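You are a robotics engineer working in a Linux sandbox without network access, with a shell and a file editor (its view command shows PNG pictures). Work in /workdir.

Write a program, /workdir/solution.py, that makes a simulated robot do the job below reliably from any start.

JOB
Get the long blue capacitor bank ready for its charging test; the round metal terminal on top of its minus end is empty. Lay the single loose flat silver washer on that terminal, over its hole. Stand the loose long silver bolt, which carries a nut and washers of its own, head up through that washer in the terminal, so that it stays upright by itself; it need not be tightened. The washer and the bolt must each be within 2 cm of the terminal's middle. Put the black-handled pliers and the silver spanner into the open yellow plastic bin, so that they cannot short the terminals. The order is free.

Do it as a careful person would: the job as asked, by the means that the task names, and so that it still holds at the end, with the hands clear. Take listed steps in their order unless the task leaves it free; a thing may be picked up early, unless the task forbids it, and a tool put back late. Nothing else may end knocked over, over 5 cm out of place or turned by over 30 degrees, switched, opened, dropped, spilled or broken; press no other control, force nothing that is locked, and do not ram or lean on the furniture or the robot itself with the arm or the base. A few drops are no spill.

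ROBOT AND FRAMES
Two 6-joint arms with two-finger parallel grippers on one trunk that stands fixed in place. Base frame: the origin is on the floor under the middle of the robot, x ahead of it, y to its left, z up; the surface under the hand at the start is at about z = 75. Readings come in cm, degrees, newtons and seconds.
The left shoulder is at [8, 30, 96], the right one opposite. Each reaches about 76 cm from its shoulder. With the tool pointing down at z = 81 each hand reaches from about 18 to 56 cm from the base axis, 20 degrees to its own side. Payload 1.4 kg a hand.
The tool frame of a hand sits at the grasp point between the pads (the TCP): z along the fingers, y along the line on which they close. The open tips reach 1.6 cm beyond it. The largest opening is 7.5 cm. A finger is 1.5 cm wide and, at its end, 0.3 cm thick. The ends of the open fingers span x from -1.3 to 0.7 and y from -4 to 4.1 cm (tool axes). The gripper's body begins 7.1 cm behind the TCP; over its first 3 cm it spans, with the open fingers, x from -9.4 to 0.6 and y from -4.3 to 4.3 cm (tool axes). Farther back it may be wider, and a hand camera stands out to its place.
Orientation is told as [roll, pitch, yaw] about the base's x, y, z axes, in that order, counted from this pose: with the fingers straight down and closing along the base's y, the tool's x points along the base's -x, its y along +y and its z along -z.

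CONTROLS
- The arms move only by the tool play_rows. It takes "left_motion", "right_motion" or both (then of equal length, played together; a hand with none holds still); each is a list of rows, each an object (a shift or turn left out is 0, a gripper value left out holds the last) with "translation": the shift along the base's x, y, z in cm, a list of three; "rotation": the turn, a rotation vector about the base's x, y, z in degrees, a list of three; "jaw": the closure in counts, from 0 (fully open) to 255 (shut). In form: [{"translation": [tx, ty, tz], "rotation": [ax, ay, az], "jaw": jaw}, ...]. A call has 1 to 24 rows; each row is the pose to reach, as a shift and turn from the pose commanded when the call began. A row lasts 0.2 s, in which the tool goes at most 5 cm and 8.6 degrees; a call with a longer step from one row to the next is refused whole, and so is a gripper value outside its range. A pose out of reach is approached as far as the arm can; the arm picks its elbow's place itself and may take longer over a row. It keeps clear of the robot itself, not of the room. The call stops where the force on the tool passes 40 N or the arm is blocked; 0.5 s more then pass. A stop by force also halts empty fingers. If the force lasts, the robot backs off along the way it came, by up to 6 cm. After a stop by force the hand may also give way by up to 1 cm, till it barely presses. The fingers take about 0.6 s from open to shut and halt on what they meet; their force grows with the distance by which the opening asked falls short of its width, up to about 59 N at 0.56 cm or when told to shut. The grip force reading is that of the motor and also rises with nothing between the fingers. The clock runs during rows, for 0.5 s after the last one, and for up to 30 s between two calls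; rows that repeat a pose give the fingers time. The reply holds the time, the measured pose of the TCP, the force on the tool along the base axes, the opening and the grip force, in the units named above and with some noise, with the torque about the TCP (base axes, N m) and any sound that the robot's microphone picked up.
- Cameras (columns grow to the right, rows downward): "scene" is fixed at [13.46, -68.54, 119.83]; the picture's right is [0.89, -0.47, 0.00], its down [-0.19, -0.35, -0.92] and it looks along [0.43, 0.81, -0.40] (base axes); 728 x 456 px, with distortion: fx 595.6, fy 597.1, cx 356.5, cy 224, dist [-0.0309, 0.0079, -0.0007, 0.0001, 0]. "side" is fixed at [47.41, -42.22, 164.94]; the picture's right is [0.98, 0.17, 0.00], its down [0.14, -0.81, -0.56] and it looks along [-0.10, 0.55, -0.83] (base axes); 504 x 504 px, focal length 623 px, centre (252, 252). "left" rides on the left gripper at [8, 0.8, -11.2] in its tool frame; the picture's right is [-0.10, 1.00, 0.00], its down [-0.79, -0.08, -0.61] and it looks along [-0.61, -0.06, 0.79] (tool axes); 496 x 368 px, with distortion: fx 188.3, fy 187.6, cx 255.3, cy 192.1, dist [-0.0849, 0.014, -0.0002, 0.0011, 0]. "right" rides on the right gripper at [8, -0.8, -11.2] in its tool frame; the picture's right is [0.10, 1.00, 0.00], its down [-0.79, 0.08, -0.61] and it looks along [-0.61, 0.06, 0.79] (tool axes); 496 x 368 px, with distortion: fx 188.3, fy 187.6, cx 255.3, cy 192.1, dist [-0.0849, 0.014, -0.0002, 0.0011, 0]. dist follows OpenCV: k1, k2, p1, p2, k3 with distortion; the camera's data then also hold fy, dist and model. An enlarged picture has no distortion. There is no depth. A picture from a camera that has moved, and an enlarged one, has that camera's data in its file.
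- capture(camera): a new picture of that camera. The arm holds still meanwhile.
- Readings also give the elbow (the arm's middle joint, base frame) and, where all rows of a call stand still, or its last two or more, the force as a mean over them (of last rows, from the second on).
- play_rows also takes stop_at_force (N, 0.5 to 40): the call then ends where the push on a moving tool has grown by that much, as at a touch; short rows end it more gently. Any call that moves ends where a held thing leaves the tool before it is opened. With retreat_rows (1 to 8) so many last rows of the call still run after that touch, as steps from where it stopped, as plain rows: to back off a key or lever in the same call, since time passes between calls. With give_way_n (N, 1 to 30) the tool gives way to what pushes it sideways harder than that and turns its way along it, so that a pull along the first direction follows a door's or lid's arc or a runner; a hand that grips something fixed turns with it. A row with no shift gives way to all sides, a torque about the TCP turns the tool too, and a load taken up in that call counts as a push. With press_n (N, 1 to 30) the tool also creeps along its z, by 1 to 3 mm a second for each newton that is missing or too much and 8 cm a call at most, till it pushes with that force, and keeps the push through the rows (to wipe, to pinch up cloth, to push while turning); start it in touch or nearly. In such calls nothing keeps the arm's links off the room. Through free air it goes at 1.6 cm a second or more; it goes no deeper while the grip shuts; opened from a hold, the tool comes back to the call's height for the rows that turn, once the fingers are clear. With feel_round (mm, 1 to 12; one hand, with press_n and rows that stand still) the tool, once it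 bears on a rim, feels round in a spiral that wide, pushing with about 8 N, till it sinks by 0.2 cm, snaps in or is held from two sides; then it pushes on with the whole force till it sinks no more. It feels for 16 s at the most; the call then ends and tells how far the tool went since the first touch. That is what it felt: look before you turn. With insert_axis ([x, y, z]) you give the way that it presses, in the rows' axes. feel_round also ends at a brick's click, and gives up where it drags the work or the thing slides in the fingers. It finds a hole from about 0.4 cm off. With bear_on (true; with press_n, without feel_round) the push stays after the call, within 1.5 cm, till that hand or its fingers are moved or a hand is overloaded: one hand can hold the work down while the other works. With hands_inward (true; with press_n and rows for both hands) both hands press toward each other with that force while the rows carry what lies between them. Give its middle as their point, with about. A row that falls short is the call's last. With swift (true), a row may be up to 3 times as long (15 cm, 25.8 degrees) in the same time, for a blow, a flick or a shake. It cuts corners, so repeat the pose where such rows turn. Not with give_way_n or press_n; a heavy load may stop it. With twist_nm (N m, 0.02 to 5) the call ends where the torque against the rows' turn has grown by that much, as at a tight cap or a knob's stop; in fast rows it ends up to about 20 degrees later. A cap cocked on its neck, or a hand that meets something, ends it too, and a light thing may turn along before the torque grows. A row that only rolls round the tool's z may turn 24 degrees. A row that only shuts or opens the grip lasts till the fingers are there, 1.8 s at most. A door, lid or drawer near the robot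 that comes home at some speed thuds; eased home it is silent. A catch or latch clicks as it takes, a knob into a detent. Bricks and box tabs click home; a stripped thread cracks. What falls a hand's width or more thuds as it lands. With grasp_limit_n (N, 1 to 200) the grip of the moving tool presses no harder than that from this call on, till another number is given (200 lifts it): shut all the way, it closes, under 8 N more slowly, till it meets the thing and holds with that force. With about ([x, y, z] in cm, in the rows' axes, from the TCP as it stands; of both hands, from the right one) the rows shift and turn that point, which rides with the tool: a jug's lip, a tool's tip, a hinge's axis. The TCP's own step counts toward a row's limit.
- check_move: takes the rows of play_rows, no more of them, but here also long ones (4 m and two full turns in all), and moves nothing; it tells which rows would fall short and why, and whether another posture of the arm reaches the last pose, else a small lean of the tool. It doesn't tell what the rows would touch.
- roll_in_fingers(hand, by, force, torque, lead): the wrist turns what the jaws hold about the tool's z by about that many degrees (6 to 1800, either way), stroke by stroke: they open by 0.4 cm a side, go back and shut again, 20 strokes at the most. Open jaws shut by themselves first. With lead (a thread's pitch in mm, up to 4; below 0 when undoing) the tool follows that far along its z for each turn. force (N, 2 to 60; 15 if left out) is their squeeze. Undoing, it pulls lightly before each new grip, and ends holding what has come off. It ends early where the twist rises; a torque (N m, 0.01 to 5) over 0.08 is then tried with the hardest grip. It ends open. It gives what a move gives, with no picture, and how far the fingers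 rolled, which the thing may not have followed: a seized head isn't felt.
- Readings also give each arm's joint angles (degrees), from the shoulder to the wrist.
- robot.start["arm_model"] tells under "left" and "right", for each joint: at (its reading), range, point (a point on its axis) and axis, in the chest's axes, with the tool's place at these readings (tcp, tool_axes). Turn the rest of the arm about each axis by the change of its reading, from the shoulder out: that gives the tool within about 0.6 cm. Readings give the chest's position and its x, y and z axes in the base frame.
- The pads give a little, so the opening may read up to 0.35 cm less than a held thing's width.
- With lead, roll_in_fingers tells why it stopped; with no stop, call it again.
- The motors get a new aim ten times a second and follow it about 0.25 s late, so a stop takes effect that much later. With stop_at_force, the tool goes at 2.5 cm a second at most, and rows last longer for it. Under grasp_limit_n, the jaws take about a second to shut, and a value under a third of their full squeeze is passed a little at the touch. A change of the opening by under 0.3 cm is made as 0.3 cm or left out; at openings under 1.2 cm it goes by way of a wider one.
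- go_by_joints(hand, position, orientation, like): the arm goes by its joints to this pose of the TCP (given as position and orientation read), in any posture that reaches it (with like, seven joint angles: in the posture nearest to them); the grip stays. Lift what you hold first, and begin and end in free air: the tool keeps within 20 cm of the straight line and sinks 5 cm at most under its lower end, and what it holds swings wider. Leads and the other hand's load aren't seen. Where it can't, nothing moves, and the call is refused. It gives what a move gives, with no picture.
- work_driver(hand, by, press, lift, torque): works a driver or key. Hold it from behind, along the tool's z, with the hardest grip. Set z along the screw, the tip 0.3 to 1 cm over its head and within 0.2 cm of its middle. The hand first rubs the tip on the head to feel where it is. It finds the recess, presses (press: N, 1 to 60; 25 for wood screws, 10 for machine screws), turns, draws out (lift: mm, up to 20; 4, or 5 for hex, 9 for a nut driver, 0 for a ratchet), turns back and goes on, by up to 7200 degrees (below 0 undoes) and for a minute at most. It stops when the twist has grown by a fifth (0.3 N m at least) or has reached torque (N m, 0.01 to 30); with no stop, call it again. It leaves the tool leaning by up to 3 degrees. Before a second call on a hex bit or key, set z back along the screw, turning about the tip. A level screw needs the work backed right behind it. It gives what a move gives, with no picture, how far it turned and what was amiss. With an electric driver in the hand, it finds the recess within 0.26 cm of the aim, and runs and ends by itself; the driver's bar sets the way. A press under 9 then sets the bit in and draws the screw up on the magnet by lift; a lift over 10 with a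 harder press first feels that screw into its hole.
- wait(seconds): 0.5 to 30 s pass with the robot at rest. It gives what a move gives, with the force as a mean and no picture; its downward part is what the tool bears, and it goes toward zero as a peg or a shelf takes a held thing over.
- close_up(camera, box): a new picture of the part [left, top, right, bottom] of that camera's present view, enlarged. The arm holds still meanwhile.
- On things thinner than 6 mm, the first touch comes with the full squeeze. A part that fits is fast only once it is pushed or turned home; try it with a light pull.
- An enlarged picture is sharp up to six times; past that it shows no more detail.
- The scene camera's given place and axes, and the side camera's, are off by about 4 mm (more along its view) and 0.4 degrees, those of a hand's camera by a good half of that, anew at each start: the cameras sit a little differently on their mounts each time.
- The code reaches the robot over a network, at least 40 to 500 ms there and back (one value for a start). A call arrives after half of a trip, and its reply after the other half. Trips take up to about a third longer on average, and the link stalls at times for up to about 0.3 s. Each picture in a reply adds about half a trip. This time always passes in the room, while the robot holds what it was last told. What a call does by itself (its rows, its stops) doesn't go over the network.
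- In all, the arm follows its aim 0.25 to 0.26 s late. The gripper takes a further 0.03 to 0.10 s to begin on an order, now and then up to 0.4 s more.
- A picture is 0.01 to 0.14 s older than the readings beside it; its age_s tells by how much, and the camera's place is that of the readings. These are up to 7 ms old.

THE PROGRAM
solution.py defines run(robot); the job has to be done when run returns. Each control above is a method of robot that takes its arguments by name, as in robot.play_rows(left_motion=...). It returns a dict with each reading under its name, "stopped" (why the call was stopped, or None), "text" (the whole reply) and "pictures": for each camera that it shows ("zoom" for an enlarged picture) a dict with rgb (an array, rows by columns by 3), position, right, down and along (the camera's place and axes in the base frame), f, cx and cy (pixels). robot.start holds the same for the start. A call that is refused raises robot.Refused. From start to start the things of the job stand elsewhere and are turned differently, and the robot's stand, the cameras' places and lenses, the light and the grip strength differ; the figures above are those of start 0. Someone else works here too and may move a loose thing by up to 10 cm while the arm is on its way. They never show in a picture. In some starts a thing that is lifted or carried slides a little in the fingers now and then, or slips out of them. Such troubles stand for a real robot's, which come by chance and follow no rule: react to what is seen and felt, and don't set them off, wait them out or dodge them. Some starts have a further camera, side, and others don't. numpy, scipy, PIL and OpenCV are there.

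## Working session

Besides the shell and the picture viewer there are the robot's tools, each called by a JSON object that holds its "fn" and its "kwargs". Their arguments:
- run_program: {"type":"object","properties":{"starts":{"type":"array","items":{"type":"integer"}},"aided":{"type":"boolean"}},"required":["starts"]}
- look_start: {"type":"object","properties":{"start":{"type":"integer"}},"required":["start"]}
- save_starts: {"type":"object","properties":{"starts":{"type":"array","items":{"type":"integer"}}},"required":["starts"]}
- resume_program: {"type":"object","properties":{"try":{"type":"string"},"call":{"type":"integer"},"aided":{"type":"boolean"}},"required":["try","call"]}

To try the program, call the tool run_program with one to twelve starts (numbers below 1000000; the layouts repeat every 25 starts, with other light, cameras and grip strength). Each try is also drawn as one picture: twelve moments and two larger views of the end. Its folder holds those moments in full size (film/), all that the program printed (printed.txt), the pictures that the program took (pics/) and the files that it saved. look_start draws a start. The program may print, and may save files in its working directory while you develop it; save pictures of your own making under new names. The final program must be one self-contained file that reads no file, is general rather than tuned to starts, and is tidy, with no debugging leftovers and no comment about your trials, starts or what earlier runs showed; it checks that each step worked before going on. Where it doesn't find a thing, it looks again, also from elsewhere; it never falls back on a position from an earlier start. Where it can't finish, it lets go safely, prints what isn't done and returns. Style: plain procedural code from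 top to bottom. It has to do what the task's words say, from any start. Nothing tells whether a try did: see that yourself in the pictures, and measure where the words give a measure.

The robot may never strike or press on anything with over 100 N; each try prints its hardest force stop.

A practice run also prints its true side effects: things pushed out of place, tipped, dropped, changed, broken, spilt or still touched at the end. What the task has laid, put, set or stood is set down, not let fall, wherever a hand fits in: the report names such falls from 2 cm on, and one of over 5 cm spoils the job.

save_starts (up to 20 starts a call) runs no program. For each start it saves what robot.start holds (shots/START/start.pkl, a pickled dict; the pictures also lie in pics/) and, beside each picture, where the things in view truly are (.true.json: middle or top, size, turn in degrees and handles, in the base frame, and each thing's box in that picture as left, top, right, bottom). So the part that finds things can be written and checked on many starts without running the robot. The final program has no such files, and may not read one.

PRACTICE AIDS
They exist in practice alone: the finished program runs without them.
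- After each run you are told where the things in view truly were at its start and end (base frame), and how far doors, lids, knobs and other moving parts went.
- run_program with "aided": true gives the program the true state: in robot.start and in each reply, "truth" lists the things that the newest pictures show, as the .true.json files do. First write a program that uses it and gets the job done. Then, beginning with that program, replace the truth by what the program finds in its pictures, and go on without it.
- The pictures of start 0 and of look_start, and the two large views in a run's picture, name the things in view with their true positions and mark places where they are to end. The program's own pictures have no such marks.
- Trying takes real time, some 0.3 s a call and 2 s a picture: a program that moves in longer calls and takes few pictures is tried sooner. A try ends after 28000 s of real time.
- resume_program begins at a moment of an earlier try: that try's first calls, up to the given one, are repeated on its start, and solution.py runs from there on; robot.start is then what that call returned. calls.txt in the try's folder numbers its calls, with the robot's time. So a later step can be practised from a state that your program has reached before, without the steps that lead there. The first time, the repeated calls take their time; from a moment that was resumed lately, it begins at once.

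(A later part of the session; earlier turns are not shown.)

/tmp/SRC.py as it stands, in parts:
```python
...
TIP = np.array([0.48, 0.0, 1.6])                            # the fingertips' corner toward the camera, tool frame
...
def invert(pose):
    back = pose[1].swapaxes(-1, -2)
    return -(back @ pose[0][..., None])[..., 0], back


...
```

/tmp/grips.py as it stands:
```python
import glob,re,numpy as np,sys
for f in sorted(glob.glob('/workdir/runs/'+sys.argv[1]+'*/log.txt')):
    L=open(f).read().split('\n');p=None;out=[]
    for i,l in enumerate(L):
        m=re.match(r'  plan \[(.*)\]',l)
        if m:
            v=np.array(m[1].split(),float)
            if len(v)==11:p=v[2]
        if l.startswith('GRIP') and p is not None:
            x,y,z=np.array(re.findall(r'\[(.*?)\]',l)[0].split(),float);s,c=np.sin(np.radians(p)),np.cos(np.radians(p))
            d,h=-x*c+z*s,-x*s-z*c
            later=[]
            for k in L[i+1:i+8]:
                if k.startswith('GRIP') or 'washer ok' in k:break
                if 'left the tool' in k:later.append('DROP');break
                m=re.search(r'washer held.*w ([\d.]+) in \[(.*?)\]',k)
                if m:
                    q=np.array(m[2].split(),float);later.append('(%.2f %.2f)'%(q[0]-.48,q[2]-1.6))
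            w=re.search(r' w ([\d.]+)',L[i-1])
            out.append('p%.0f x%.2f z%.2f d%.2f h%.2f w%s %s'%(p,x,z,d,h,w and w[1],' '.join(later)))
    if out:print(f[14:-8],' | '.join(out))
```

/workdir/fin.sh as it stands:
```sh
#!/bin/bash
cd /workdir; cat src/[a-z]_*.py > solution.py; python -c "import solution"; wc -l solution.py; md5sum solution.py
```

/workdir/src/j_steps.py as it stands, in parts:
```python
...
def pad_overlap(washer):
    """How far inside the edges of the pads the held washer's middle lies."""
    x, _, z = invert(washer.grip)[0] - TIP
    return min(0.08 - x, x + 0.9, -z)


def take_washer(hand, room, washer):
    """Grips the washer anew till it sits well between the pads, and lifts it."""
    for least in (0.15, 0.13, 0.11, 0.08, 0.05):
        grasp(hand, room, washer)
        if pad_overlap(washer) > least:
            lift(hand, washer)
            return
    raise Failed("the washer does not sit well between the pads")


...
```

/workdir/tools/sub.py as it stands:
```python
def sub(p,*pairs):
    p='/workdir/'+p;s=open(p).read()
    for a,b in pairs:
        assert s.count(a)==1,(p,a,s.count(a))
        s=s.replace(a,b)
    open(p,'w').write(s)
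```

{"fn": "run_program", "kwargs": {"starts": [103,108,117,120], "aided": true}}

```text
start 103: the program ran to its end; ended at 849 s after 475 calls; force stops 0; side effects: none; picture: runs/054_start103/film.png
truly, at the start (base frame, cm): washer middle [58.0, 10.0, 75.1], turned -90.0 degrees; supercapacitor bank middle [48.5, 34.9, 82.1], turned -82.0 degrees; minus terminal bolt middle [39.0, 25.0, 78.4], turned -90.0 degrees; pliers middle [43.8, 10.1, 75.6], turned 81.0 degrees; parts bin middle [58.0, -12.0, 81.2], turned -90.0 degrees; spanner middle [38.2, -10.0, 75.4], turned 83.0 degrees; minus terminal nut middle [39.0, 25.0, 76.5], turned to 90.0 degrees (shut 0.0, open 12470.0); minus terminal washer middle [39.0, 25.0, 75.8], slid to -0.02 (shut 0.0, open 4.3); marker pen middle [52.0, -34.0, 75.9], turned 7.0 degrees; pen middle [50.0, -41.0, 75.5], turned -6.0 degrees; plus terminal washer middle [46.3, 50.6, 89.4], slid to -0.0 (shut 0.0, open 2.7); plus spring washer middle [46.3, 50.6, 89.6], slid to 0.03 (shut 0.0, open 2.8); plus terminal nut middle [46.3, 50.6, 90.0], turned to 90.0 degrees (shut 0.0, open 7862.0); plus terminal bolt middle [46.3, 50.6, 91.1], turned -82.0 degrees; adapter minus wire middle [58.0, 36.6, 75.2]; pliers handle middle [41.7, 10.3, 75.6], turned to 5.0 degrees (shut 0.0, open 34.0)
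truly, at the end (base frame, cm): washer middle [50.8, 18.4, 89.4], turned -127.0 degrees; supercapacitor bank middle [48.5, 34.9, 82.1], turned -82.0 degrees; minus terminal bolt middle [50.8, 18.3, 92.5], turned 27.0 degrees; pliers middle [57.5, -12.2, 76.5], turned 3.0 degrees; parts bin middle [58.0, -12.0, 81.2], turned -90.0 degrees; spanner middle [58.1, -14.3, 75.8], turned -5.0 degrees; plus terminal bolt middle [46.3, 50.6, 91.1], turned -82.0 degrees; plus terminal nut middle [46.3, 50.6, 90.0], turned to 90.0 degrees (shut 0.0, open 7862.0); minus terminal nut middle [50.8, 18.3, 90.6], turned to 90.0 degrees (shut 0.0, open 12470.0); minus spring washer middle [50.8, 18.3, 90.1], slid to 0.03 (shut 0.0, open 4.4); plus terminal washer middle [46.3, 50.6, 89.4], slid to -0.0 (shut 0.0, open 2.7); minus terminal washer middle [50.8, 18.3, 89.9], slid to -0.02 (shut 0.0, open 4.3); pen middle [50.0, -41.0, 75.5], turned -6.0 degrees; marker pen middle [52.0, -34.0, 75.9], turned 7.0 degrees; adapter minus wire middle [58.0, 36.6, 75.2]; adapter plus wire middle [56.4, 44.0, 75.4]
truly, parts that move: minus terminal nut turns from 0 (shut) to 12470 (open) degrees: 90 at the start, 90 to 90 on the way, 90 at the end; minus terminal washer slides from 0 (shut) to 43 (open) mm: -0.2 at the start, -0.2 to -0.2 on the way, -0.2 at the end; plus terminal washer slides from 0 (shut) to 27 (open) mm: -0 at the start, -0 to -0 on the way, -0 at the end; plus spring washer slides from 0 (shut) to 28 (open) mm: 0.3 at the start, 0.3 to 0.3 on the way, 0.3 at the end; plus terminal nut turns from 0 (shut) to 7862 (open) degrees: 90 at the start, 90 to 90 on the way, 90 at the end; pliers handle turns from 0 (shut) to 34 (open) degrees: 5 at the start, -0 to 5 on the way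, 0 at the end; black alligator clip lever turns from 0 (shut) to 38 (open) degrees: -0 at the start, -0 to -0 on the way, -0 at the end; multimeter range dial turns from 0 (shut) to 180 (open) degrees: 54 at the start, 54 to 54 on the way, 54 at the end
The job is done.

start 108: the program ran to its end; ended at 617 s after 353 calls; force stops 0; side effects: none; picture: runs/054_start108/film.png
truly, at the start (base frame, cm): washer middle [53.0, 5.0, 75.1], turned -90.0 degrees; supercapacitor bank middle [43.5, 29.9, 82.1], turned -82.0 degrees; minus terminal bolt middle [34.0, 20.0, 78.4], turned -90.0 degrees; pliers middle [33.7, 6.5, 75.6], turned 90.0 degrees; parts bin middle [54.3, -13.2, 81.2], turned 89.0 degrees; spanner middle [35.6, -13.2, 75.4], turned 94.0 degrees; minus terminal nut middle [34.0, 20.0, 76.5], turned to 90.0 degrees (shut 0.0, open 12470.0); minus terminal washer middle [34.0, 20.0, 75.8], slid to -0.02 (shut 0.0, open 4.3); marker pen middle [47.0, -39.0, 75.9], turned 7.0 degrees; plus terminal washer middle [41.3, 45.6, 89.4], slid to -0.0 (shut 0.0, open 2.7); plus spring washer middle [41.3, 45.6, 89.6], slid to 0.03 (shut 0.0, open 2.8); plus terminal nut middle [41.3, 45.6, 90.0], turned to 90.0 degrees (shut 0.0, open 7862.0); plus terminal bolt middle [41.3, 45.6, 91.1], turned -82.0 degrees; pen middle [45.0, -46.0, 75.5], turned -6.0 degrees; glass fuse middle [57.0, -28.5, 75.3], turned -65.0 degrees; ceramic fuse middle [61.0, -29.7, 75.3], turned -105.0 degrees
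truly, at the end (base frame, cm): washer middle [45.8, 13.4, 89.4], turned -101.0 degrees; supercapacitor bank middle [43.5, 29.9, 82.1], turned -82.0 degrees; minus terminal bolt middle [45.8, 13.3, 92.5], turned 91.0 degrees; pliers middle [53.2, -14.8, 76.1], turned 5.0 degrees; parts bin middle [54.3, -13.2, 81.2], turned 89.0 degrees; spanner middle [54.2, -11.2, 75.8], turned 1.0 degrees; plus terminal bolt middle [41.3, 45.6, 91.1], turned -82.0 degrees; plus terminal nut middle [41.3, 45.6, 90.0], turned to 90.0 degrees (shut 0.0, open 7862.0); plus terminal washer middle [41.3, 45.6, 89.4], slid to -0.0 (shut 0.0, open 2.7); minus terminal nut middle [45.8, 13.3, 90.6], turned to 90.0 degrees (shut 0.0, open 12470.0); minus spring washer middle [45.8, 13.3, 90.1], slid to 0.03 (shut 0.0, open 4.4); minus terminal washer middle [45.8, 13.3, 89.9], slid to -0.02 (shut 0.0, open 4.3); marker pen middle [47.0, -39.0, 75.9], turned 7.0 degrees; pen middle [45.0, -46.0, 75.5], turned -6.0 degrees; adapter plus wire middle [51.4, 39.0, 75.4]; adapter minus wire middle [53.0, 31.6, 75.2]
truly, parts that move: minus terminal nut turns from 0 (shut) to 12470 (open) degrees: 90 at the start, 90 to 90 on the way, 90 at the end; minus terminal washer slides from 0 (shut) to 43 (open) mm: -0.2 at the start, -0.2 to -0.2 on the way, -0.2 at the end; plus terminal washer slides from 0 (shut) to 27 (open) mm: -0 at the start, -0 to -0 on the way, -0 at the end; plus spring washer slides from 0 (shut) to 28 (open) mm: 0.3 at the start, 0.3 to 0.3 on the way, 0.3 at the end; plus terminal nut turns from 0 (shut) to 7862 (open) degrees: 90 at the start, 90 to 90 on the way, 90 at the end; pliers handle turns from 0 (shut) to 34 (open) degrees: 4.6 at the start, -0 to 4.6 on the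 way, -0 at the end; black alligator clip lever turns from 0 (shut) to 38 (open) degrees: -0 at the start, -0 to -0 on the way, -0 at the end; multimeter range dial turns from 0 (shut) to 180 (open) degrees: 54 at the start, 54 to 54 on the way, 54 at the end
The job is done.

start 117: the program ran to its end; ended at 720 s after 385 calls; force stops 0; side effects: none; picture: runs/054_start117/film.png
truly, at the start (base frame, cm): washer middle [53.0, 5.0, 75.1], turned -90.0 degrees; supercapacitor bank middle [43.5, 29.9, 82.1], turned -82.0 degrees; minus terminal bolt middle [34.0, 20.0, 78.4], turned -90.0 degrees; pliers middle [38.8, 5.1, 75.6], turned 81.0 degrees; parts bin middle [56.3, -15.7, 81.2], turned 81.0 degrees; spanner middle [33.7, -22.5, 75.4], turned -82.0 degrees; minus terminal nut middle [34.0, 20.0, 76.5], turned to 90.0 degrees (shut 0.0, open 12470.0); minus terminal washer middle [34.0, 20.0, 75.8], slid to -0.02 (shut 0.0, open 4.3); marker pen middle [47.0, -39.0, 75.9], turned 7.0 degrees; plus terminal washer middle [41.3, 45.6, 89.4], slid to -0.0 (shut 0.0, open 2.7); plus spring washer middle [41.3, 45.6, 89.6], slid to 0.03 (shut 0.0, open 2.8); plus terminal nut middle [41.3, 45.6, 90.0], turned to 90.0 degrees (shut 0.0, open 7862.0); plus terminal bolt middle [41.3, 45.6, 91.1], turned -82.0 degrees; pen middle [45.0, -46.0, 75.5], turned -6.0 degrees; glass fuse middle [57.0, -28.5, 75.3], turned -65.0 degrees; ceramic fuse middle [61.0, -29.7, 75.3], turned -105.0 degrees
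truly, at the end (base frame, cm): washer middle [45.8, 13.4, 89.4], turned -98.0 degrees; supercapacitor bank middle [43.5, 29.9, 82.1], turned -82.0 degrees; minus terminal bolt middle [45.8, 13.3, 92.5], turned 104.0 degrees; pliers middle [55.7, -17.9, 76.0], turned -12.0 degrees; parts bin middle [56.3, -15.7, 81.2], turned 81.0 degrees; spanner middle [57.1, -13.1, 75.8], turned 167.0 degrees; plus terminal bolt middle [41.3, 45.6, 91.1], turned -82.0 degrees; plus terminal nut middle [41.3, 45.6, 90.0], turned to 90.0 degrees (shut 0.0, open 7862.0); plus terminal washer middle [41.3, 45.6, 89.4], slid to -0.0 (shut 0.0, open 2.7); minus terminal nut middle [45.8, 13.3, 90.6], turned to 90.0 degrees (shut 0.0, open 12470.0); minus spring washer middle [45.8, 13.3, 90.1], slid to 0.03 (shut 0.0, open 4.4); minus terminal washer middle [45.8, 13.3, 89.9], slid to -0.02 (shut 0.0, open 4.3); marker pen middle [47.0, -39.0, 75.9], turned 7.0 degrees; pen middle [45.0, -46.0, 75.5], turned -6.0 degrees; adapter plus wire middle [51.4, 39.0, 75.4]; adapter minus wire middle [53.0, 31.6, 75.2]
truly, parts that move: minus terminal nut turns from 0 (shut) to 12470 (open) degrees: 90 at the start, 90 to 90 on the way, 90 at the end; minus terminal washer slides from 0 (shut) to 43 (open) mm: -0.2 at the start, -0.2 to -0.2 on the way, -0.2 at the end; plus terminal washer slides from 0 (shut) to 27 (open) mm: -0 at the start, -0 to -0 on the way, -0 at the end; plus spring washer slides from 0 (shut) to 28 (open) mm: 0.3 at the start, 0.3 to 0.3 on the way, 0.3 at the end; plus terminal nut turns from 0 (shut) to 7862 (open) degrees: 90 at the start, 90 to 90 on the way, 90 at the end; pliers handle turns from 0 (shut) to 34 (open) degrees: 5 at the start, -0 to 5 on the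 way, -0 at the end; black alligator clip lever turns from 0 (shut) to 38 (open) degrees: -0 at the start, -0 to -0 on the way, -0 at the end; multimeter range dial turns from 0 (shut) to 180 (open) degrees: 54 at the start, 54 to 54 on the way, 54 at the end
The job is done.

start 120: the program ran to its end; ended at 718 s after 423 calls; force stops 0; side effects: none; picture: runs/054_start120/film.png
truly, at the start (base frame, cm): washer middle [58.0, 10.0, 75.1], turned -90.0 degrees; supercapacitor bank middle [48.5, 34.9, 82.1], turned -82.0 degrees; minus terminal bolt middle [39.0, 25.0, 78.4], turned -90.0 degrees; pliers middle [43.8, 10.1, 75.6], turned 81.0 degrees; parts bin middle [58.0, -12.0, 81.2], turned -90.0 degrees; spanner middle [42.2, -13.7, 75.4], turned -93.0 degrees; minus terminal nut middle [39.0, 25.0, 76.5], turned to 90.0 degrees (shut 0.0, open 12470.0); minus terminal washer middle [39.0, 25.0, 75.8], slid to -0.02 (shut 0.0, open 4.3); marker pen middle [52.0, -34.0, 75.9], turned 7.0 degrees; pen middle [50.0, -41.0, 75.5], turned -6.0 degrees; plus terminal washer middle [46.3, 50.6, 89.4], slid to -0.0 (shut 0.0, open 2.7); plus spring washer middle [46.3, 50.6, 89.6], slid to 0.03 (shut 0.0, open 2.8); plus terminal nut middle [46.3, 50.6, 90.0], turned to 90.0 degrees (shut 0.0, open 7862.0); plus terminal bolt middle [46.3, 50.6, 91.1], turned -82.0 degrees; pliers handle middle [41.7, 10.3, 75.6], turned to 5.0 degrees (shut 0.0, open 34.0); adapter minus wire middle [58.0, 36.6, 75.2]
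truly, at the end (base frame, cm): washer middle [50.9, 18.4, 89.4], turned -89.0 degrees; supercapacitor bank middle [48.5, 34.9, 82.1], turned -82.0 degrees; minus terminal bolt middle [50.8, 18.3, 92.5], turned 21.0 degrees; pliers middle [57.4, -12.3, 76.4], turned 2.0 degrees; parts bin middle [58.1, -11.7, 81.2], turned -90.0 degrees; spanner middle [56.8, -13.4, 75.8], turned 179.0 degrees; plus terminal bolt middle [46.3, 50.6, 91.1], turned -82.0 degrees; plus terminal nut middle [46.3, 50.6, 90.0], turned to 90.0 degrees (shut 0.0, open 7862.0); plus terminal washer middle [46.3, 50.6, 89.4], slid to -0.0 (shut 0.0, open 2.7); minus terminal nut middle [50.8, 18.3, 90.6], turned to 90.0 degrees (shut 0.0, open 12470.0); minus spring washer middle [50.8, 18.3, 90.1], slid to 0.03 (shut 0.0, open 4.4); minus terminal washer middle [50.8, 18.3, 89.9], slid to -0.02 (shut 0.0, open 4.3); pen middle [50.0, -41.0, 75.5], turned -6.0 degrees; marker pen middle [52.0, -34.0, 75.9], turned 7.0 degrees; adapter minus wire middle [58.0, 36.6, 75.2]; adapter plus wire middle [56.4, 44.0, 75.4]
truly, parts that move: minus terminal nut turns from 0 (shut) to 12470 (open) degrees: 90 at the start, 90 to 90 on the way, 90 at the end; minus terminal washer slides from 0 (shut) to 43 (open) mm: -0.2 at the start, -0.2 to -0.2 on the way, -0.2 at the end; plus terminal washer slides from 0 (shut) to 27 (open) mm: -0 at the start, -0 to -0 on the way, -0 at the end; plus spring washer slides from 0 (shut) to 28 (open) mm: 0.3 at the start, 0.3 to 0.3 on the way, 0.3 at the end; plus terminal nut turns from 0 (shut) to 7862 (open) degrees: 90 at the start, 90 to 90 on the way, 90 at the end; pliers handle turns from 0 (shut) to 34 (open) degrees: 5 at the start, -0 to 5 on the way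, -0 at the end; black alligator clip lever turns from 0 (shut) to 38 (open) degrees: -0 at the start, -0 to -0 on the way, -0 at the end; minus spring washer slides from 0 (shut) to 44 (open) mm: 0.3 at the start, 0.3 to 0.3 on the way, 0.3 at the end
The job is done.
```

```bash
cd /workdir && python /tmp/grips.py '054' && grep -H -E "Setback|HOLDS" runs/054_*/log.txt runs/054_*/printed.txt | cut -c1-200
```

```text
054_start103 p25 x-0.01 z-0.20 d-0.08 h0.19 w2.29  | p26 x-0.24 z0.00 d0.21 h0.11 w2.26  | p26 x-0.02 z-0.20 d-0.07 h0.19 w2.26  | p27 x-0.32 z0.01 d0.29 h0.13 w2.25  | p26 x-0.11 z-0.10 d0.05 h0.14 w2.26 (-0.11 -0.18) (-0.15 -0.07)
054_start108 p17 x-0.08 z-0.24 d0.01 h0.25 w2.27 (-0.07 -0.26) (-0.10 -0.25)
054_start117 p16 x-0.34 z-0.23 d0.27 h0.31 w2.3 (-0.32 -0.23) (-0.43 -0.13)
054_start120 p22 x-0.04 z-0.34 d-0.09 h0.33 w2.31  | p23 x-0.53 z-0.13 d0.44 h0.32 w2.25 (-0.52 -0.07) (-0.62 0.04)
runs/054_start103/log.txt:HOLDS True [ 0.02  0.19 -0.04] [ 0.18  0.33 -0.09]
runs/054_start108/log.txt:HOLDS True [0.01 0.01 0.02] [0.04 0.12 0.07]
runs/054_start117/log.txt:HOLDS True [ 0.01  0.08 -0.09] [ 0.08  0.03 -0.14]
runs/054_start120/log.txt:HOLDS True [ 0.08  0.04 -0.04] [ 0.16  0.14 -0.02]
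```

```bash
cd /workdir && grep -n -E "washer|GRIP|settle|plan" runs/054_start120/log.txt | sed -n '/washer ok/,$p' | head -40 | cut -c1-230; echo; grep -n -E "washer|GRIP|settle|plan" runs/054_start103/log.txt | sed -n '/washer ok/,$p' | head -52 | cut -c1-230
```

```text
40:  187 washer ok   0.54 [57.99  9.91 74.74  0.    0.    0.    0.  ] d [ 0.66  0.07 -0.51  0.  ] w 7.5 tip [48.18 13.51 99.04] [58.0, 10.0, 75.1] -90.0 0
41:  plan [  0.   -3.8  22.2   0.    0.    0.    0.    0.  -12.7   0.    0. ] 1.7
42:  191 washer ok   0.45 [57.92 10.07 74.95  0.    0.    0.    0.  ] d [-0.07  0.16  0.21  0.  ] w 3.27 tip [58.18  9.86 80.95] [58.0, 10.0, 75.1] -90.0 0
43:     settle 3 [0.16 0.09 0.24]
44:  197 washer ok   0.60 [57.94 10.03 75.    0.    0.    0.    0.  ] d [ 0.02 -0.04  0.04  0.  ] w 3.27 tip [57.82 10.02 76.75] [58.0, 10.0, 75.1] -90.0 0
45:     settle 4 [ 0.04 -0.01 -0.03]
46:  203 washer ok   0.62 [57.95 10.07 74.99  0.    0.    0.    0.  ] d [ 0.01  0.04 -0.    0.  ] w 3.27 tip [57.91 10.02 75.23] [58.0, 10.0, 75.1] -90.0 0
47:     settle 7 [ 0.12  0.09 -0.08]
48:  218 washer held 0.61 0.61 [57.72  9.98 74.94  0.02 -0.   -0.    0.  ] w 2.31 in [ 0.44 -0.01  1.26] [58.0, 9.9, 75.1] 0
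49:GRIP [-0.04 -0.01 -0.34] 0.12
50:  plan [  0.   -3.   22.7   0.    0.    0.    0.    0.  -12.1   0.    0. ] 1.7
51:  223 washer ok   0.51 [57.8   9.91 75.12  0.02 -0.   -0.    0.  ] d [ 0.07 -0.07  0.18  0.  ] w 3.33 tip [57.95  9.92 80.77] [58.0, 9.9, 75.1] -90.0 0
52:     settle 3 [ 0.15 -0.05  0.28]
53:  228 washer ok   0.61 [57.8   9.88 75.13  0.02 -0.   -0.    0.  ] d [ 0.   -0.03  0.01  0.  ] w 3.33 tip [57.66  9.95 76.87] [58.0, 9.9, 75.1] -90.0 0
54:     settle 7 [-0.12  0.05 -0.15]
55:  237 washer ok   0.62 [57.78  9.85 75.08  0.02 -0.   -0.    0.  ] d [-0.02 -0.03 -0.05  0.  ] w 3.33 tip [57.93  9.83 75.47] [58.0, 9.9, 75.1] -90.0 0
56:     settle 1 [ 0.01 -0.03  0.03]
57:  246 washer held 0.66 0.66 [57.96  9.77 74.93  0.02 -0.   -0.    0.  ] w 2.25 in [-0.05  0.    1.47] [58.3, 9.7, 75.1] 0
58:GRIP [-0.53  0.   -0.13] 0.13
59:  251 washer held 0.52 0.52 [57.99  9.99 77.56 -0.01 -0.01  0.25  0.  ] w 2.25 in [-0.04 -0.01  1.53] [58.1, 9.9, 77.7] 1
60:  plan [  0.    0.    0.  -11.6   0.    0. ] 1.5
61:  255 washer held 0.71 0.71 [ 52.49  17.81  91.49   0.01  -0.01 -11.39   0.  ] w 2.25 in [-0.14 -0.03  1.64] [52.2, 17.8, 91.6] 1
63:  plan [  0.    0.    0.  -11.3   0.    0. ] 1.8
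64:     settle 7 [ 0.12 -0.04  0.1 ]
66:     settle 6 [ 0.02 -0.03  0.09]
68:     settle 7 [ 0.13 -0.09  0.28]
71:checkpoint washer call 293
73:  plan [  0.    5.8  18.5   0.    0.    0.    0.    0.  -10.9   0.    0. ] 2.1
75:     settle 3 [0.06 0.02 0.1 ]
77:     settle 4 [-0.03  0.01 -0.06]
79:     settle 3 [-0.    0.06 -0.02]
82:  plan [  0.    0.    0.  -10.4   0.    0. ] 2.0
85:  plan [  0.    0.    0.  -11.5   0.    0. ] 1.9
86:     settle 7 [ 0.16 -0.    0.15]
90:     settle 4 [-0.   -0.02 -0.05]
91:     settle 4 [-0.02 -0.02  0.07]
92:     settle 2 [ 0.08 -0.06 -0.08]
93:     settle 3 [ 0.06 -0.04  0.14]
94:     settle 4 [ 0.04 -0.04  0.14]
95:     settle 4 [ 0.08 -0.06  0.11]

39:  177 washer ok   0.47 [57.84  9.89 75.18  0.    0.    0.    0.  ] d [ 0.51  0.06 -0.07  0.  ] w 7.5 tip [47.26 13.87 99.6 ] [58.0, 10.0, 75.1] -90.0 0
40:  plan [  0.   -5.5  25.1   0.    0.    0.    0.    0.  -10.8   0.    0. ] 1.5
41:  182 washer ok   0.45 [58.5   9.87 74.91  0.    0.    0.    0.  ] d [ 0.66 -0.02 -0.28  0.  ] w 3.31 tip [58.23  9.87 81.43] [58.0, 10.0, 75.1] -90.0 0
42:     settle 3 [0.1  0.11 0.03]
43:  187 washer ok   0.59 [58.57  9.85 74.86  0.    0.    0.    0.  ] d [ 0.06 -0.02 -0.04  0.  ] w 3.31 tip [58.4   9.75 76.89] [58.0, 10.0, 75.1] -90.0 0
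44:     settle 7 [0.14 0.05 0.15]
45:  196 washer ok   0.56 [58.44  9.87 74.86  0.    0.    0.    0.  ] d [-0.13  0.02 -0.01  0.  ] w 3.31 tip [58.44  9.83 74.92] [58.0, 10.0, 75.1] -90.0 0
46:     settle 7 [ 0.26 -0.04  0.35]
47:  211 washer held 0.54 0.54 [58.26  9.75 74.8   0.01 -0.01 -0.    0.  ] w 2.29 in [ 0.47 -0.01  1.4 ] [58.1, 9.8, 75.1] 0
48:GRIP [-0.01 -0.01 -0.2 ] 0.09
49:  plan [ 0.  -8.2 26.4  0.   0.   0.   0.   0.  -7.1  0.   0. ] 1.5
50:  217 washer ok   0.47 [58.4   9.56 74.99  0.01 -0.01 -0.    0.  ] d [ 0.14 -0.19  0.19  0.  ] w 3.3 tip [58.02  9.83 80.53] [58.1, 9.8, 75.1] -89.0 0
51:     settle 3 [ 0.09 -0.04  0.09]
52:  222 washer ok   0.60 [58.39  9.56 74.9   0.01 -0.01 -0.    0.  ] d [-0.01  0.01 -0.09  0.  ] w 3.3 tip [58.31  9.6  76.87] [58.1, 9.8, 75.1] -89.0 0
53:     settle 6 [0.04 0.   0.05]
54:  230 washer ok   0.58 [58.34  9.64 74.87  0.01 -0.01 -0.    0.  ] d [-0.05  0.07 -0.04  0.  ] w 3.3 tip [58.36  9.56 75.06] [58.1, 9.8, 75.1] -89.0 0
55:     settle 1 [0.01 0.02 0.02]
56:  239 washer held 0.57 0.58 [58.35  9.49 74.71  0.01  0.02 -0.    0.  ] w 2.26 in [0.24 0.03 1.6 ] [58.3, 9.5, 75.1] 1
57:GRIP [-0.24  0.03  0.  ] -0.00
58:  plan [ 0.  -7.7 26.3  0.   0.   0.   0.   0.  -7.1  0.   0. ] 1.4
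59:  245 washer ok   0.42 [58.69  9.43 74.9   0.01  0.02 -0.    0.  ] d [ 0.33 -0.06  0.19  0.  ] w 3.27 tip [58.23  9.43 80.49] [58.3, 9.5, 75.1] -81.0 0
60:     settle 3 [ 0.02  0.11 -0.06]
61:  250 washer ok   0.57 [58.65  9.45 74.84  0.01  0.02 -0.    0.  ] d [-0.04  0.02 -0.07  0.  ] w 3.27 tip [58.66  9.32 76.95] [58.3, 9.5, 75.1] -81.0 0
62:     settle 7 [0.04 0.04 0.12]
63:  260 washer ok   0.57 [58.56  9.4  74.83  0.01  0.02 -0.    0.  ] d [-0.09 -0.05 -0.01  0.  ] w 3.27 tip [58.56  9.39 74.92] [58.3, 9.5, 75.1] -81.0 0
64:     settle 6 [-0.01  0.04  0.1 ]
65:  274 washer held 0.54 0.55 [58.32  9.66 74.79  0.01 -0.01 -0.    0.  ] w 2.26 in [0.46 0.   1.4 ] [58.3, 9.7, 75.1] 0
66:GRIP [-0.02  0.   -0.2 ] 0.10
67:  plan [  0.  -10.1  26.7   0.    0.    0.    0.    0.   -5.9   0.    0. ] 1.5
68:  280 washer ok   0.45 [58.74  9.63 75.01  0.01 -0.01 -0.    0.  ] d [ 0.42 -0.03  0.22  0.  ] w 3.25 tip [58.46  9.66 80.92] [58.3, 9.7, 75.1] -81.0 0
69:     settle 3 [ 0.04  0.1  -0.12]
70:  285 washer ok   0.59 [58.67  9.59 74.9   0.01 -0.01 -0.    0.  ] d [-0.08 -0.04 -0.11  0.  ] w 3.25 tip [58.72  9.53 77.14] [58.3, 9.7, 75.1] -81.0 0
71:     settle 7 [ 0.03 -0.08  0.09]
72:  295 washer ok   0.61 [58.57  9.63 74.89  0.01 -0.01 -0.    0.  ] d [-0.1   0.04 -0.    0.  ] w 3.25 tip [58.63  9.55 75.07] [58.3, 9.7, 75.1] -81.0 0
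73:     settle 2 [0.04 0.05 0.03]
74:  305 washer held 0.61 0.61 [58.46  9.56 74.74  0.01  0.   -0.    0.  ] w 2.25 in [0.16 0.01 1.61] [58.4, 9.5, 75.1] 1
75:GRIP [-0.32  0.01  0.01] -0.01
76:  plan [  0.  -11.3  26.5   0.    0.    0.    0.    0.   -6.    0.    0. ] 1.5
77:  311 washer ok   0.48 [58.78  9.39 74.96  0.01  0.   -0.    0.  ] d [ 0.32 -0.17  0.21  0.  ] w 3.25 tip [58.44  9.56 80.  ] [58.4, 9.5, 75.1] -86.0 0
78:     settle 3 [ 0.05 -0.02  0.05]
79:  317 washer ok   0.62 [58.79  9.4  74.86  0.01  0.   -0.    0.  ] d [ 0.01  0.02 -0.09  0.  ] w 3.25 tip [58.73  9.4  76.86] [58.4, 9.5, 75.1] -86.0 0
80:     settle 4 [ 0.01  0.05 -0.03]
81:  323 washer ok   0.62 [58.69  9.47 74.87  0.01  0.   -0.    0.  ] d [-0.1   0.06  0.01  0.  ] w 3.25 tip [58.76  9.34 75.06] [58.4, 9.5, 75.1] -86.0 0
82:     settle 1 [0.02 0.03 0.01]
83:  332 washer held 0.58 0.58 [58.44  9.33 74.75  0.01  0.   -0.    0.  ] w 2.26 in [0.37 0.01 1.5 ] [58.3, 9.4, 75.1] 0
84:GRIP [-0.11  0.01 -0.1 ] 0.10
85:  336 washer held 0.47 0.47 [58.39  9.49 77.1   0.02  0.02  0.18  0.  ] w 2.25 in [0.37 0.01 1.42] [58.1, 9.6, 77.3] 0
86:  plan [ 0.   0.   0.  -6.5  0.   0. ] 1.2
87:  341 washer held 0.66 0.66 [52.3  17.74 92.05 -0.15  0.03 -6.14  0.  ] w 2.25 in [ 0.33 -0.02  1.53] [52.1, 17.6, 92.2] 9
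89:  plan [  0.    0.    0.  -40.2   0.    0. ] 2.4
90:     settle 2 [-0.01  0.03 -0.09]
93:checkpoint washer call 354
```

```bash
cd /workdir && cat dev/dbg.py; cat src/c_cam.py | sed -n 1,90p; grep -n "FINGER" src/*.py; sed -n 1,12p runs/054_start120/calls.txt | cut -c1-200
```

```text
import pickle,os
_print=print
def print(*a):
    with open('log.txt','a') as f:_print(*a,file=f)
    if a and str(a[0]).startswith(('FAILED','Not','Setback','The job')):_print(*a)
LOG=[];TAG=[''];CALLS=[0];FITS=[]
_look=look
def look(hand,target=None,radius=0.0,tag=None):
    v=_look(hand,target,radius);v.tag=tag or TAG[0];v.target=target;v.fits=[];v.call=CALLS[0];v.truth=TRUTH[0];LOG.append(v);return v
_fit=fit_outline
def fit_outline(views,outline,start,spread,*a):
    x,q=_fit(views,outline,start,spread,*a)
    for v in views:
        if hasattr(v,'fits'):v.fits.append((outline.__name__,x,q,project(v,outline(x,v).mean(1))))
    return x,q
TRUTH=[None];CAP=[1000]
class Counted:
    def __init__(s,r):s.r=r;s.start=r.start;s.Refused=r.Refused
    def __getattr__(s,k):
        f=getattr(s.r,k)
        def g(**a):
            CALLS[0]+=1
            if CALLS[0]>CAP[0]:raise RuntimeError('call cap')
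            o=f(**a)
            if o.get('truth'):TRUTH[0]=o['truth']
            if o.get('stopped') or 'hear' in o.get('text','') :print('   call',CALLS[0],k,'stopped:',o.get('stopped'))
            return o
        return g
def truth(robot,name):
    for t in (TRUTH[0] or [])+robot.start.get('truth',[]):
        if t['name']==name:return t
def bare(h):return SimpleNamespace(**{k:(getattr(x,'name',x) if k=='load' else x) for k,x in vars(h).items() if k not in('robot','reading')})
def save(robot,**extra):
    out=[]
    for v in LOG:
        d=dict(vars(v));h=d.pop('hand');d['hand']=bare(h) if h else None
        out.append(SimpleNamespace(**d))
    pickle.dump(dict(views=out,truth=robot.start.get('truth'),**extra),open('log.pkl','wb'))
def checkpoint(name,hands,**state):
    print('checkpoint',name,'call',CALLS[0]);pickle.dump(([bare(h) for h in hands],state,CALLS[0]),open(name+'.pkl','wb'))
def restore(robot,path):
    hands,state,CALLS[0]=pickle.load(open(path,'rb'))
    r=robot.wait(seconds=.5)
    for h in hands:h.robot=robot;h.reading=r
    return hands,state
np.set_printoptions(precision=2,suppress=True,linewidth=200)

def at_height(view, pixels, height):
    lines = sight_lines(view, pixels) @ view.axes.T
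    return view.position + lines * (height - view.position[2]) / lines[:, 2:]


# ---------------------------------------------------------------- cameras

def picture_axes(picture):
    return nearest_rotation([picture["right"], picture["down"], picture["along"]])


def make_view(picture):
    return SimpleNamespace(
        rgb=picture["rgb"], position=np.array(picture["position"], float), axes=picture_axes(picture),
        focal=np.array([picture["f"], picture.get("fy", picture["f"])]),
        centre=np.array([picture["cx"], picture["cy"]]) - 0.5, dist=np.array(picture.get("dist", np.zeros(5))),
        hand=None)


def camera_pose(hand, tool):
    mount = TIP + hand.mount_turn @ (hand.camera[0] + hand.mount_shift - TIP)
    return tool[0] + tool[1] @ mount, tool[1] @ hand.mount_turn @ hand.camera[1]


def place_view(view):
    """Gives a hand camera's view the true poses of the tool and of the camera."""
    view.tool = to_true(view.hand, view.read, view.joints)
    view.position, view.axes = camera_pose(view.hand, view.tool)


def hand_view(hand, picture):
    view = make_view(picture)
    rotation = view.axes @ hand.camera[1].T
    view.hand, view.joints, view.opening = hand, read_joints(hand), opening(hand)
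    view.read = (view.position - rotation @ hand.camera[0], rotation)
    place_view(view)
    return view


def look(hand, target=None, radius=0.0):
    """A picture from the hand's camera: the whole view, or enlarged to a radius round a target."""
    come_to_rest(hand)
    if target is None:
        return hand_view(hand, hand.robot.capture(camera=hand.name)["pictures"][hand.name])
    position, axes = camera_pose(hand, tool_pose(hand))
    whole = SimpleNamespace(
        position=position, axes=axes, focal=np.array([hand.lens["f"], hand.lens["fy"]]),
        centre=np.array([hand.lens["cx"], hand.lens["cy"]]), dist=np.array(hand.lens["dist"]))
    frame = np.array(hand.frame, float)
    height = hand.lens["f"] * radius / np.linalg.norm(target - whole.position)
    half = frame / frame[1] * np.clip(height, frame[1] / 12, frame[1] / 2.05)
    middle = np.clip(project(whole, target), half, frame - half)
    box = [int(round(edge)) for edge in (*(middle - half), *(middle + half))]
    return hand_view(hand, hand.robot.close_up(camera=hand.name, box=box)["pictures"]["zoom"])


def project(view, points):
    """Pixels of points; those behind the camera or far outside its view land far off the picture."""
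    local = (points - view.position) @ view.axes
    plane = local[..., :2] / np.maximum(local[..., 2:], 1e-3)
    if view.dist.any():
        k1, k2, p1, p2 = view.dist[:4]
        plane = np.clip(plane, -3, 3)
        x, y = plane[..., 0], plane[..., 1]
        r2 = x * x + y * y
        gain = 1 + k1 * r2 + k2 * r2 * r2
        plane = np.stack([x * gain + 2 * p1 * x * y + p2 * (r2 + 2 * x * x),
                          y * gain + 2 * p2 * x * y + p1 * (r2 + 2 * y * y)], axis=-1)
    return np.clip(plane * view.focal + view.centre, -9999, 9999)


def sight_lines(view, pixels):
    """Directions of pixels in the camera's own axes, scaled to a depth of one."""
    plane = (np.asarray(pixels, float).reshape(-1, 1, 2) - view.centre) / view.focal
    plane = cv2.undistortPointsIter(plane, np.eye(3), view.dist, None, None, (3, 30, 1e-9))
    return np.c_[plane.reshape(-1, 2), np.ones(len(plane))]


# ---------------------------------------------------------------- calibration

# Finger sections in the tool frame: z, x of the edge away from the camera, thickness.
FINGER = np.array([[1.6, -0.62, 0.3], [0.2, -1.8, 0.55], [-1.8, -3.6, 1.2], [-3.7, -5.8, 1.9], [-5.5, -9.2, 2.6]])


def own_hand_mask(view):
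    """255 where a hand camera sees the room, 0 where it sees its own gripper."""
    mask = np.full(view.rgb.shape[:2], 255, np.uint8)
    if view.hand is None:
        return mask
    parts = [[(x, y, z) for x in (-9.4, 0.6) for y in (-6.0, 6.0) for z in (-6.3, -10.5)],
             [(x, y, z) for x in (-7.5, -1.0) for y in (-3.5, 3.5) for z in (-10.0, -17.0)]]
    for side in (-1, 1):
        corners = [[(x, side * (view.opening / 2 + y), z) for x in (back, TIP[0] + 0.04) for y in (-0.04, thick + 0.05)]
                   for z, back, thick in FINGER + [0.04, 0, 0]]
        parts += [upper + lower for upper, lower in zip(corners, corners[1:])]
src/c_cam.py:77:FINGER = np.array([[1.6, -0.62, 0.3], [0.2, -1.8, 0.55], [-1.8, -3.6, 1.2], [-3.7, -5.8, 1.9], [-5.5, -9.2, 2.6]])
src/c_cam.py:89:                   for z, back, thick in FINGER + [0.04, 0, 0]]
src/g_plan.py:14:    z, back, thick = FINGER[1:].T
1 2.8 s play_rows
2 4.3 s play_rows
3 7.3 s play_rows
4 8.8 s play_rows
5 10.0 s play_rows
6 11.1 s wait
7 11.3 s capture
8 12.8 s play_rows
9 13.9 s wait
10 14.0 s capture
11 15.7 s play_rows
12 16.9 s wait
```

```bash
cd /workdir && python /tmp/grips.py '0[1-5]' | cut -c1-260
```

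```text
033_start7 p20 x-0.39 z-0.10 d0.33 h0.23 w2.26  | p20 x-0.33 z-0.11 d0.27 h0.21 w2.26  | p20 x-0.53 z-0.05 d0.48 h0.23 w2.26  | p20 x-0.45 z-0.06 d0.40 h0.21 w2.26  | p20 x-0.43 z-0.08 d0.38 h0.22 w2.26 
034_start10 p14 x-0.31 z-0.22 d0.25 h0.29 w2.28  | p14 x-0.45 z-0.14 d0.40 h0.25 w2.28  | p13 x-0.13 z-0.28 d0.06 h0.30 w2.31 
034_start12 p10 x-0.32 z-0.28 d0.27 h0.33 w2.3 
034_start13 p11 x-0.47 z-0.18 d0.43 h0.26 w2.27 
034_start2 p21 x-0.20 z-0.21 d0.11 h0.27 w2.27 
034_start4 p19 x-0.18 z-0.17 d0.11 h0.22 w2.28 
034_start9 p11 x-0.57 z-0.12 d0.54 h0.23 w2.27  | p11 x-0.37 z-0.20 d0.33 h0.27 w2.27 
036_start11 p11 x-0.49 z-0.15 d0.45 h0.24 w2.27 (-0.51 -0.15) (-0.56 -0.01)
036_start14 p14 x-0.41 z-0.17 d0.36 h0.27 w2.28 (-0.44 -0.14) (-0.48 -0.04)
036_start15 p16 x-0.26 z-0.18 d0.20 h0.25 w2.28 (-0.32 -0.15) (-0.30 -0.15)
036_start16 p10 x-0.11 z-0.24 d0.07 h0.26 w2.3 (-0.17 -0.19) (-0.14 -0.19)
036_start18 p14 x-0.35 z-0.19 d0.29 h0.27 w2.27 (-0.33 -0.18) (-0.42 -0.07)
036_start9 p11 x-0.08 z-0.27 d0.03 h0.28 w2.3 (-0.05 -0.30) (-0.16 -0.15)
037_start19 p10 x-0.19 z-0.34 d0.13 h0.37 w2.3 (-0.18 -0.32) (-0.24 -0.23)
037_start20 p22 x-0.52 z-0.00 d0.48 h0.19 w2.26  | p23 x-0.44 z-0.11 d0.36 h0.27 w2.26 (-0.51 0.01) (-0.54 0.06)
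037_start21 p10 x-0.27 z-0.26 d0.22 h0.30 w2.29 (-0.28 -0.21) (-0.32 -0.17)
037_start22 p10 x-0.11 z-0.32 d0.05 h0.33 w2.31 (-0.07 -0.37) (-0.13 -0.35)
037_start23 p14 x-0.43 z-0.18 d0.38 h0.28 w2.29 (-0.42 -0.15) (-0.48 0.00)
037_start24 p10 x-0.47 z-0.23 d0.42 h0.31 w2.27 (-0.52 -0.19) (-0.48 -0.19)
049_start103 p25 x-0.48 z0.05 d0.46 h0.16 w2.26  | p27 x-0.22 z-0.06 d0.17 h0.15 w2.26 (-0.25 -0.12) DROP
049_start106 p13 x-0.42 z-0.23 d0.36 h0.32 w2.29 (-0.44 -0.25) (-0.49 -0.08) | p12 x-0.19 z-0.30 d0.12 h0.33 w2.27 (-0.23 -0.19) (-0.24 -0.15)
049_start107 p20 x-0.24 z-0.21 d0.15 h0.28 w2.29 (-0.23 -0.22) DROP | p27 x-0.40 z0.21 d0.45 h-0.01 w2.21 
054_start103 p25 x-0.01 z-0.20 d-0.08 h0.19 w2.29  | p26 x-0.24 z0.00 d0.21 h0.11 w2.26  | p26 x-0.02 z-0.20 d-0.07 h0.19 w2.26  | p27 x-0.32 z0.01 d0.29 h0.13 w2.25  | p26 x-0.11 z-0.10 d0.05 h0.14 w2.26 (-0.11 -0.18) (-0.15 -0.07)
054_start108 p17 x-0.08 z-0.24 d0.01 h0.25 w2.27 (-0.07 -0.26) (-0.10 -0.25)
054_start117 p16 x-0.34 z-0.23 d0.27 h0.31 w2.3 (-0.32 -0.23) (-0.43 -0.13)
054_start120 p22 x-0.04 z-0.34 d-0.09 h0.33 w2.31  | p23 x-0.53 z-0.13 d0.44 h0.32 w2.25 (-0.52 -0.07) (-0.62 0.04)
```

```bash
cd /workdir && python - <<'EOF'
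exec(open('/workdir/tools/sub.py').read())
sub('src/j_steps.py',
('''    """How far inside the edges of the pads the held washer's middle lies."""
    x, _, z = invert(washer.grip)[0] - TIP
    return min(0.08 - x, x + 0.9, -z)
''','''    """How far the held washer could slide before the pads would lose its rim."""
    x, _, z = invert(washer.grip)[0] - TIP
    return min(0.25 - x, x + 0.9, -z)
'''),
("(0.15, 0.13, 0.11, 0.08, 0.05)","(0.17, 0.15, 0.13, 0.1, 0.05)"))
EOF
./fin.sh
```

```text
1511 solution.py
7a428dbb6cf80a2585a9c5e84b199bce  solution.py
```

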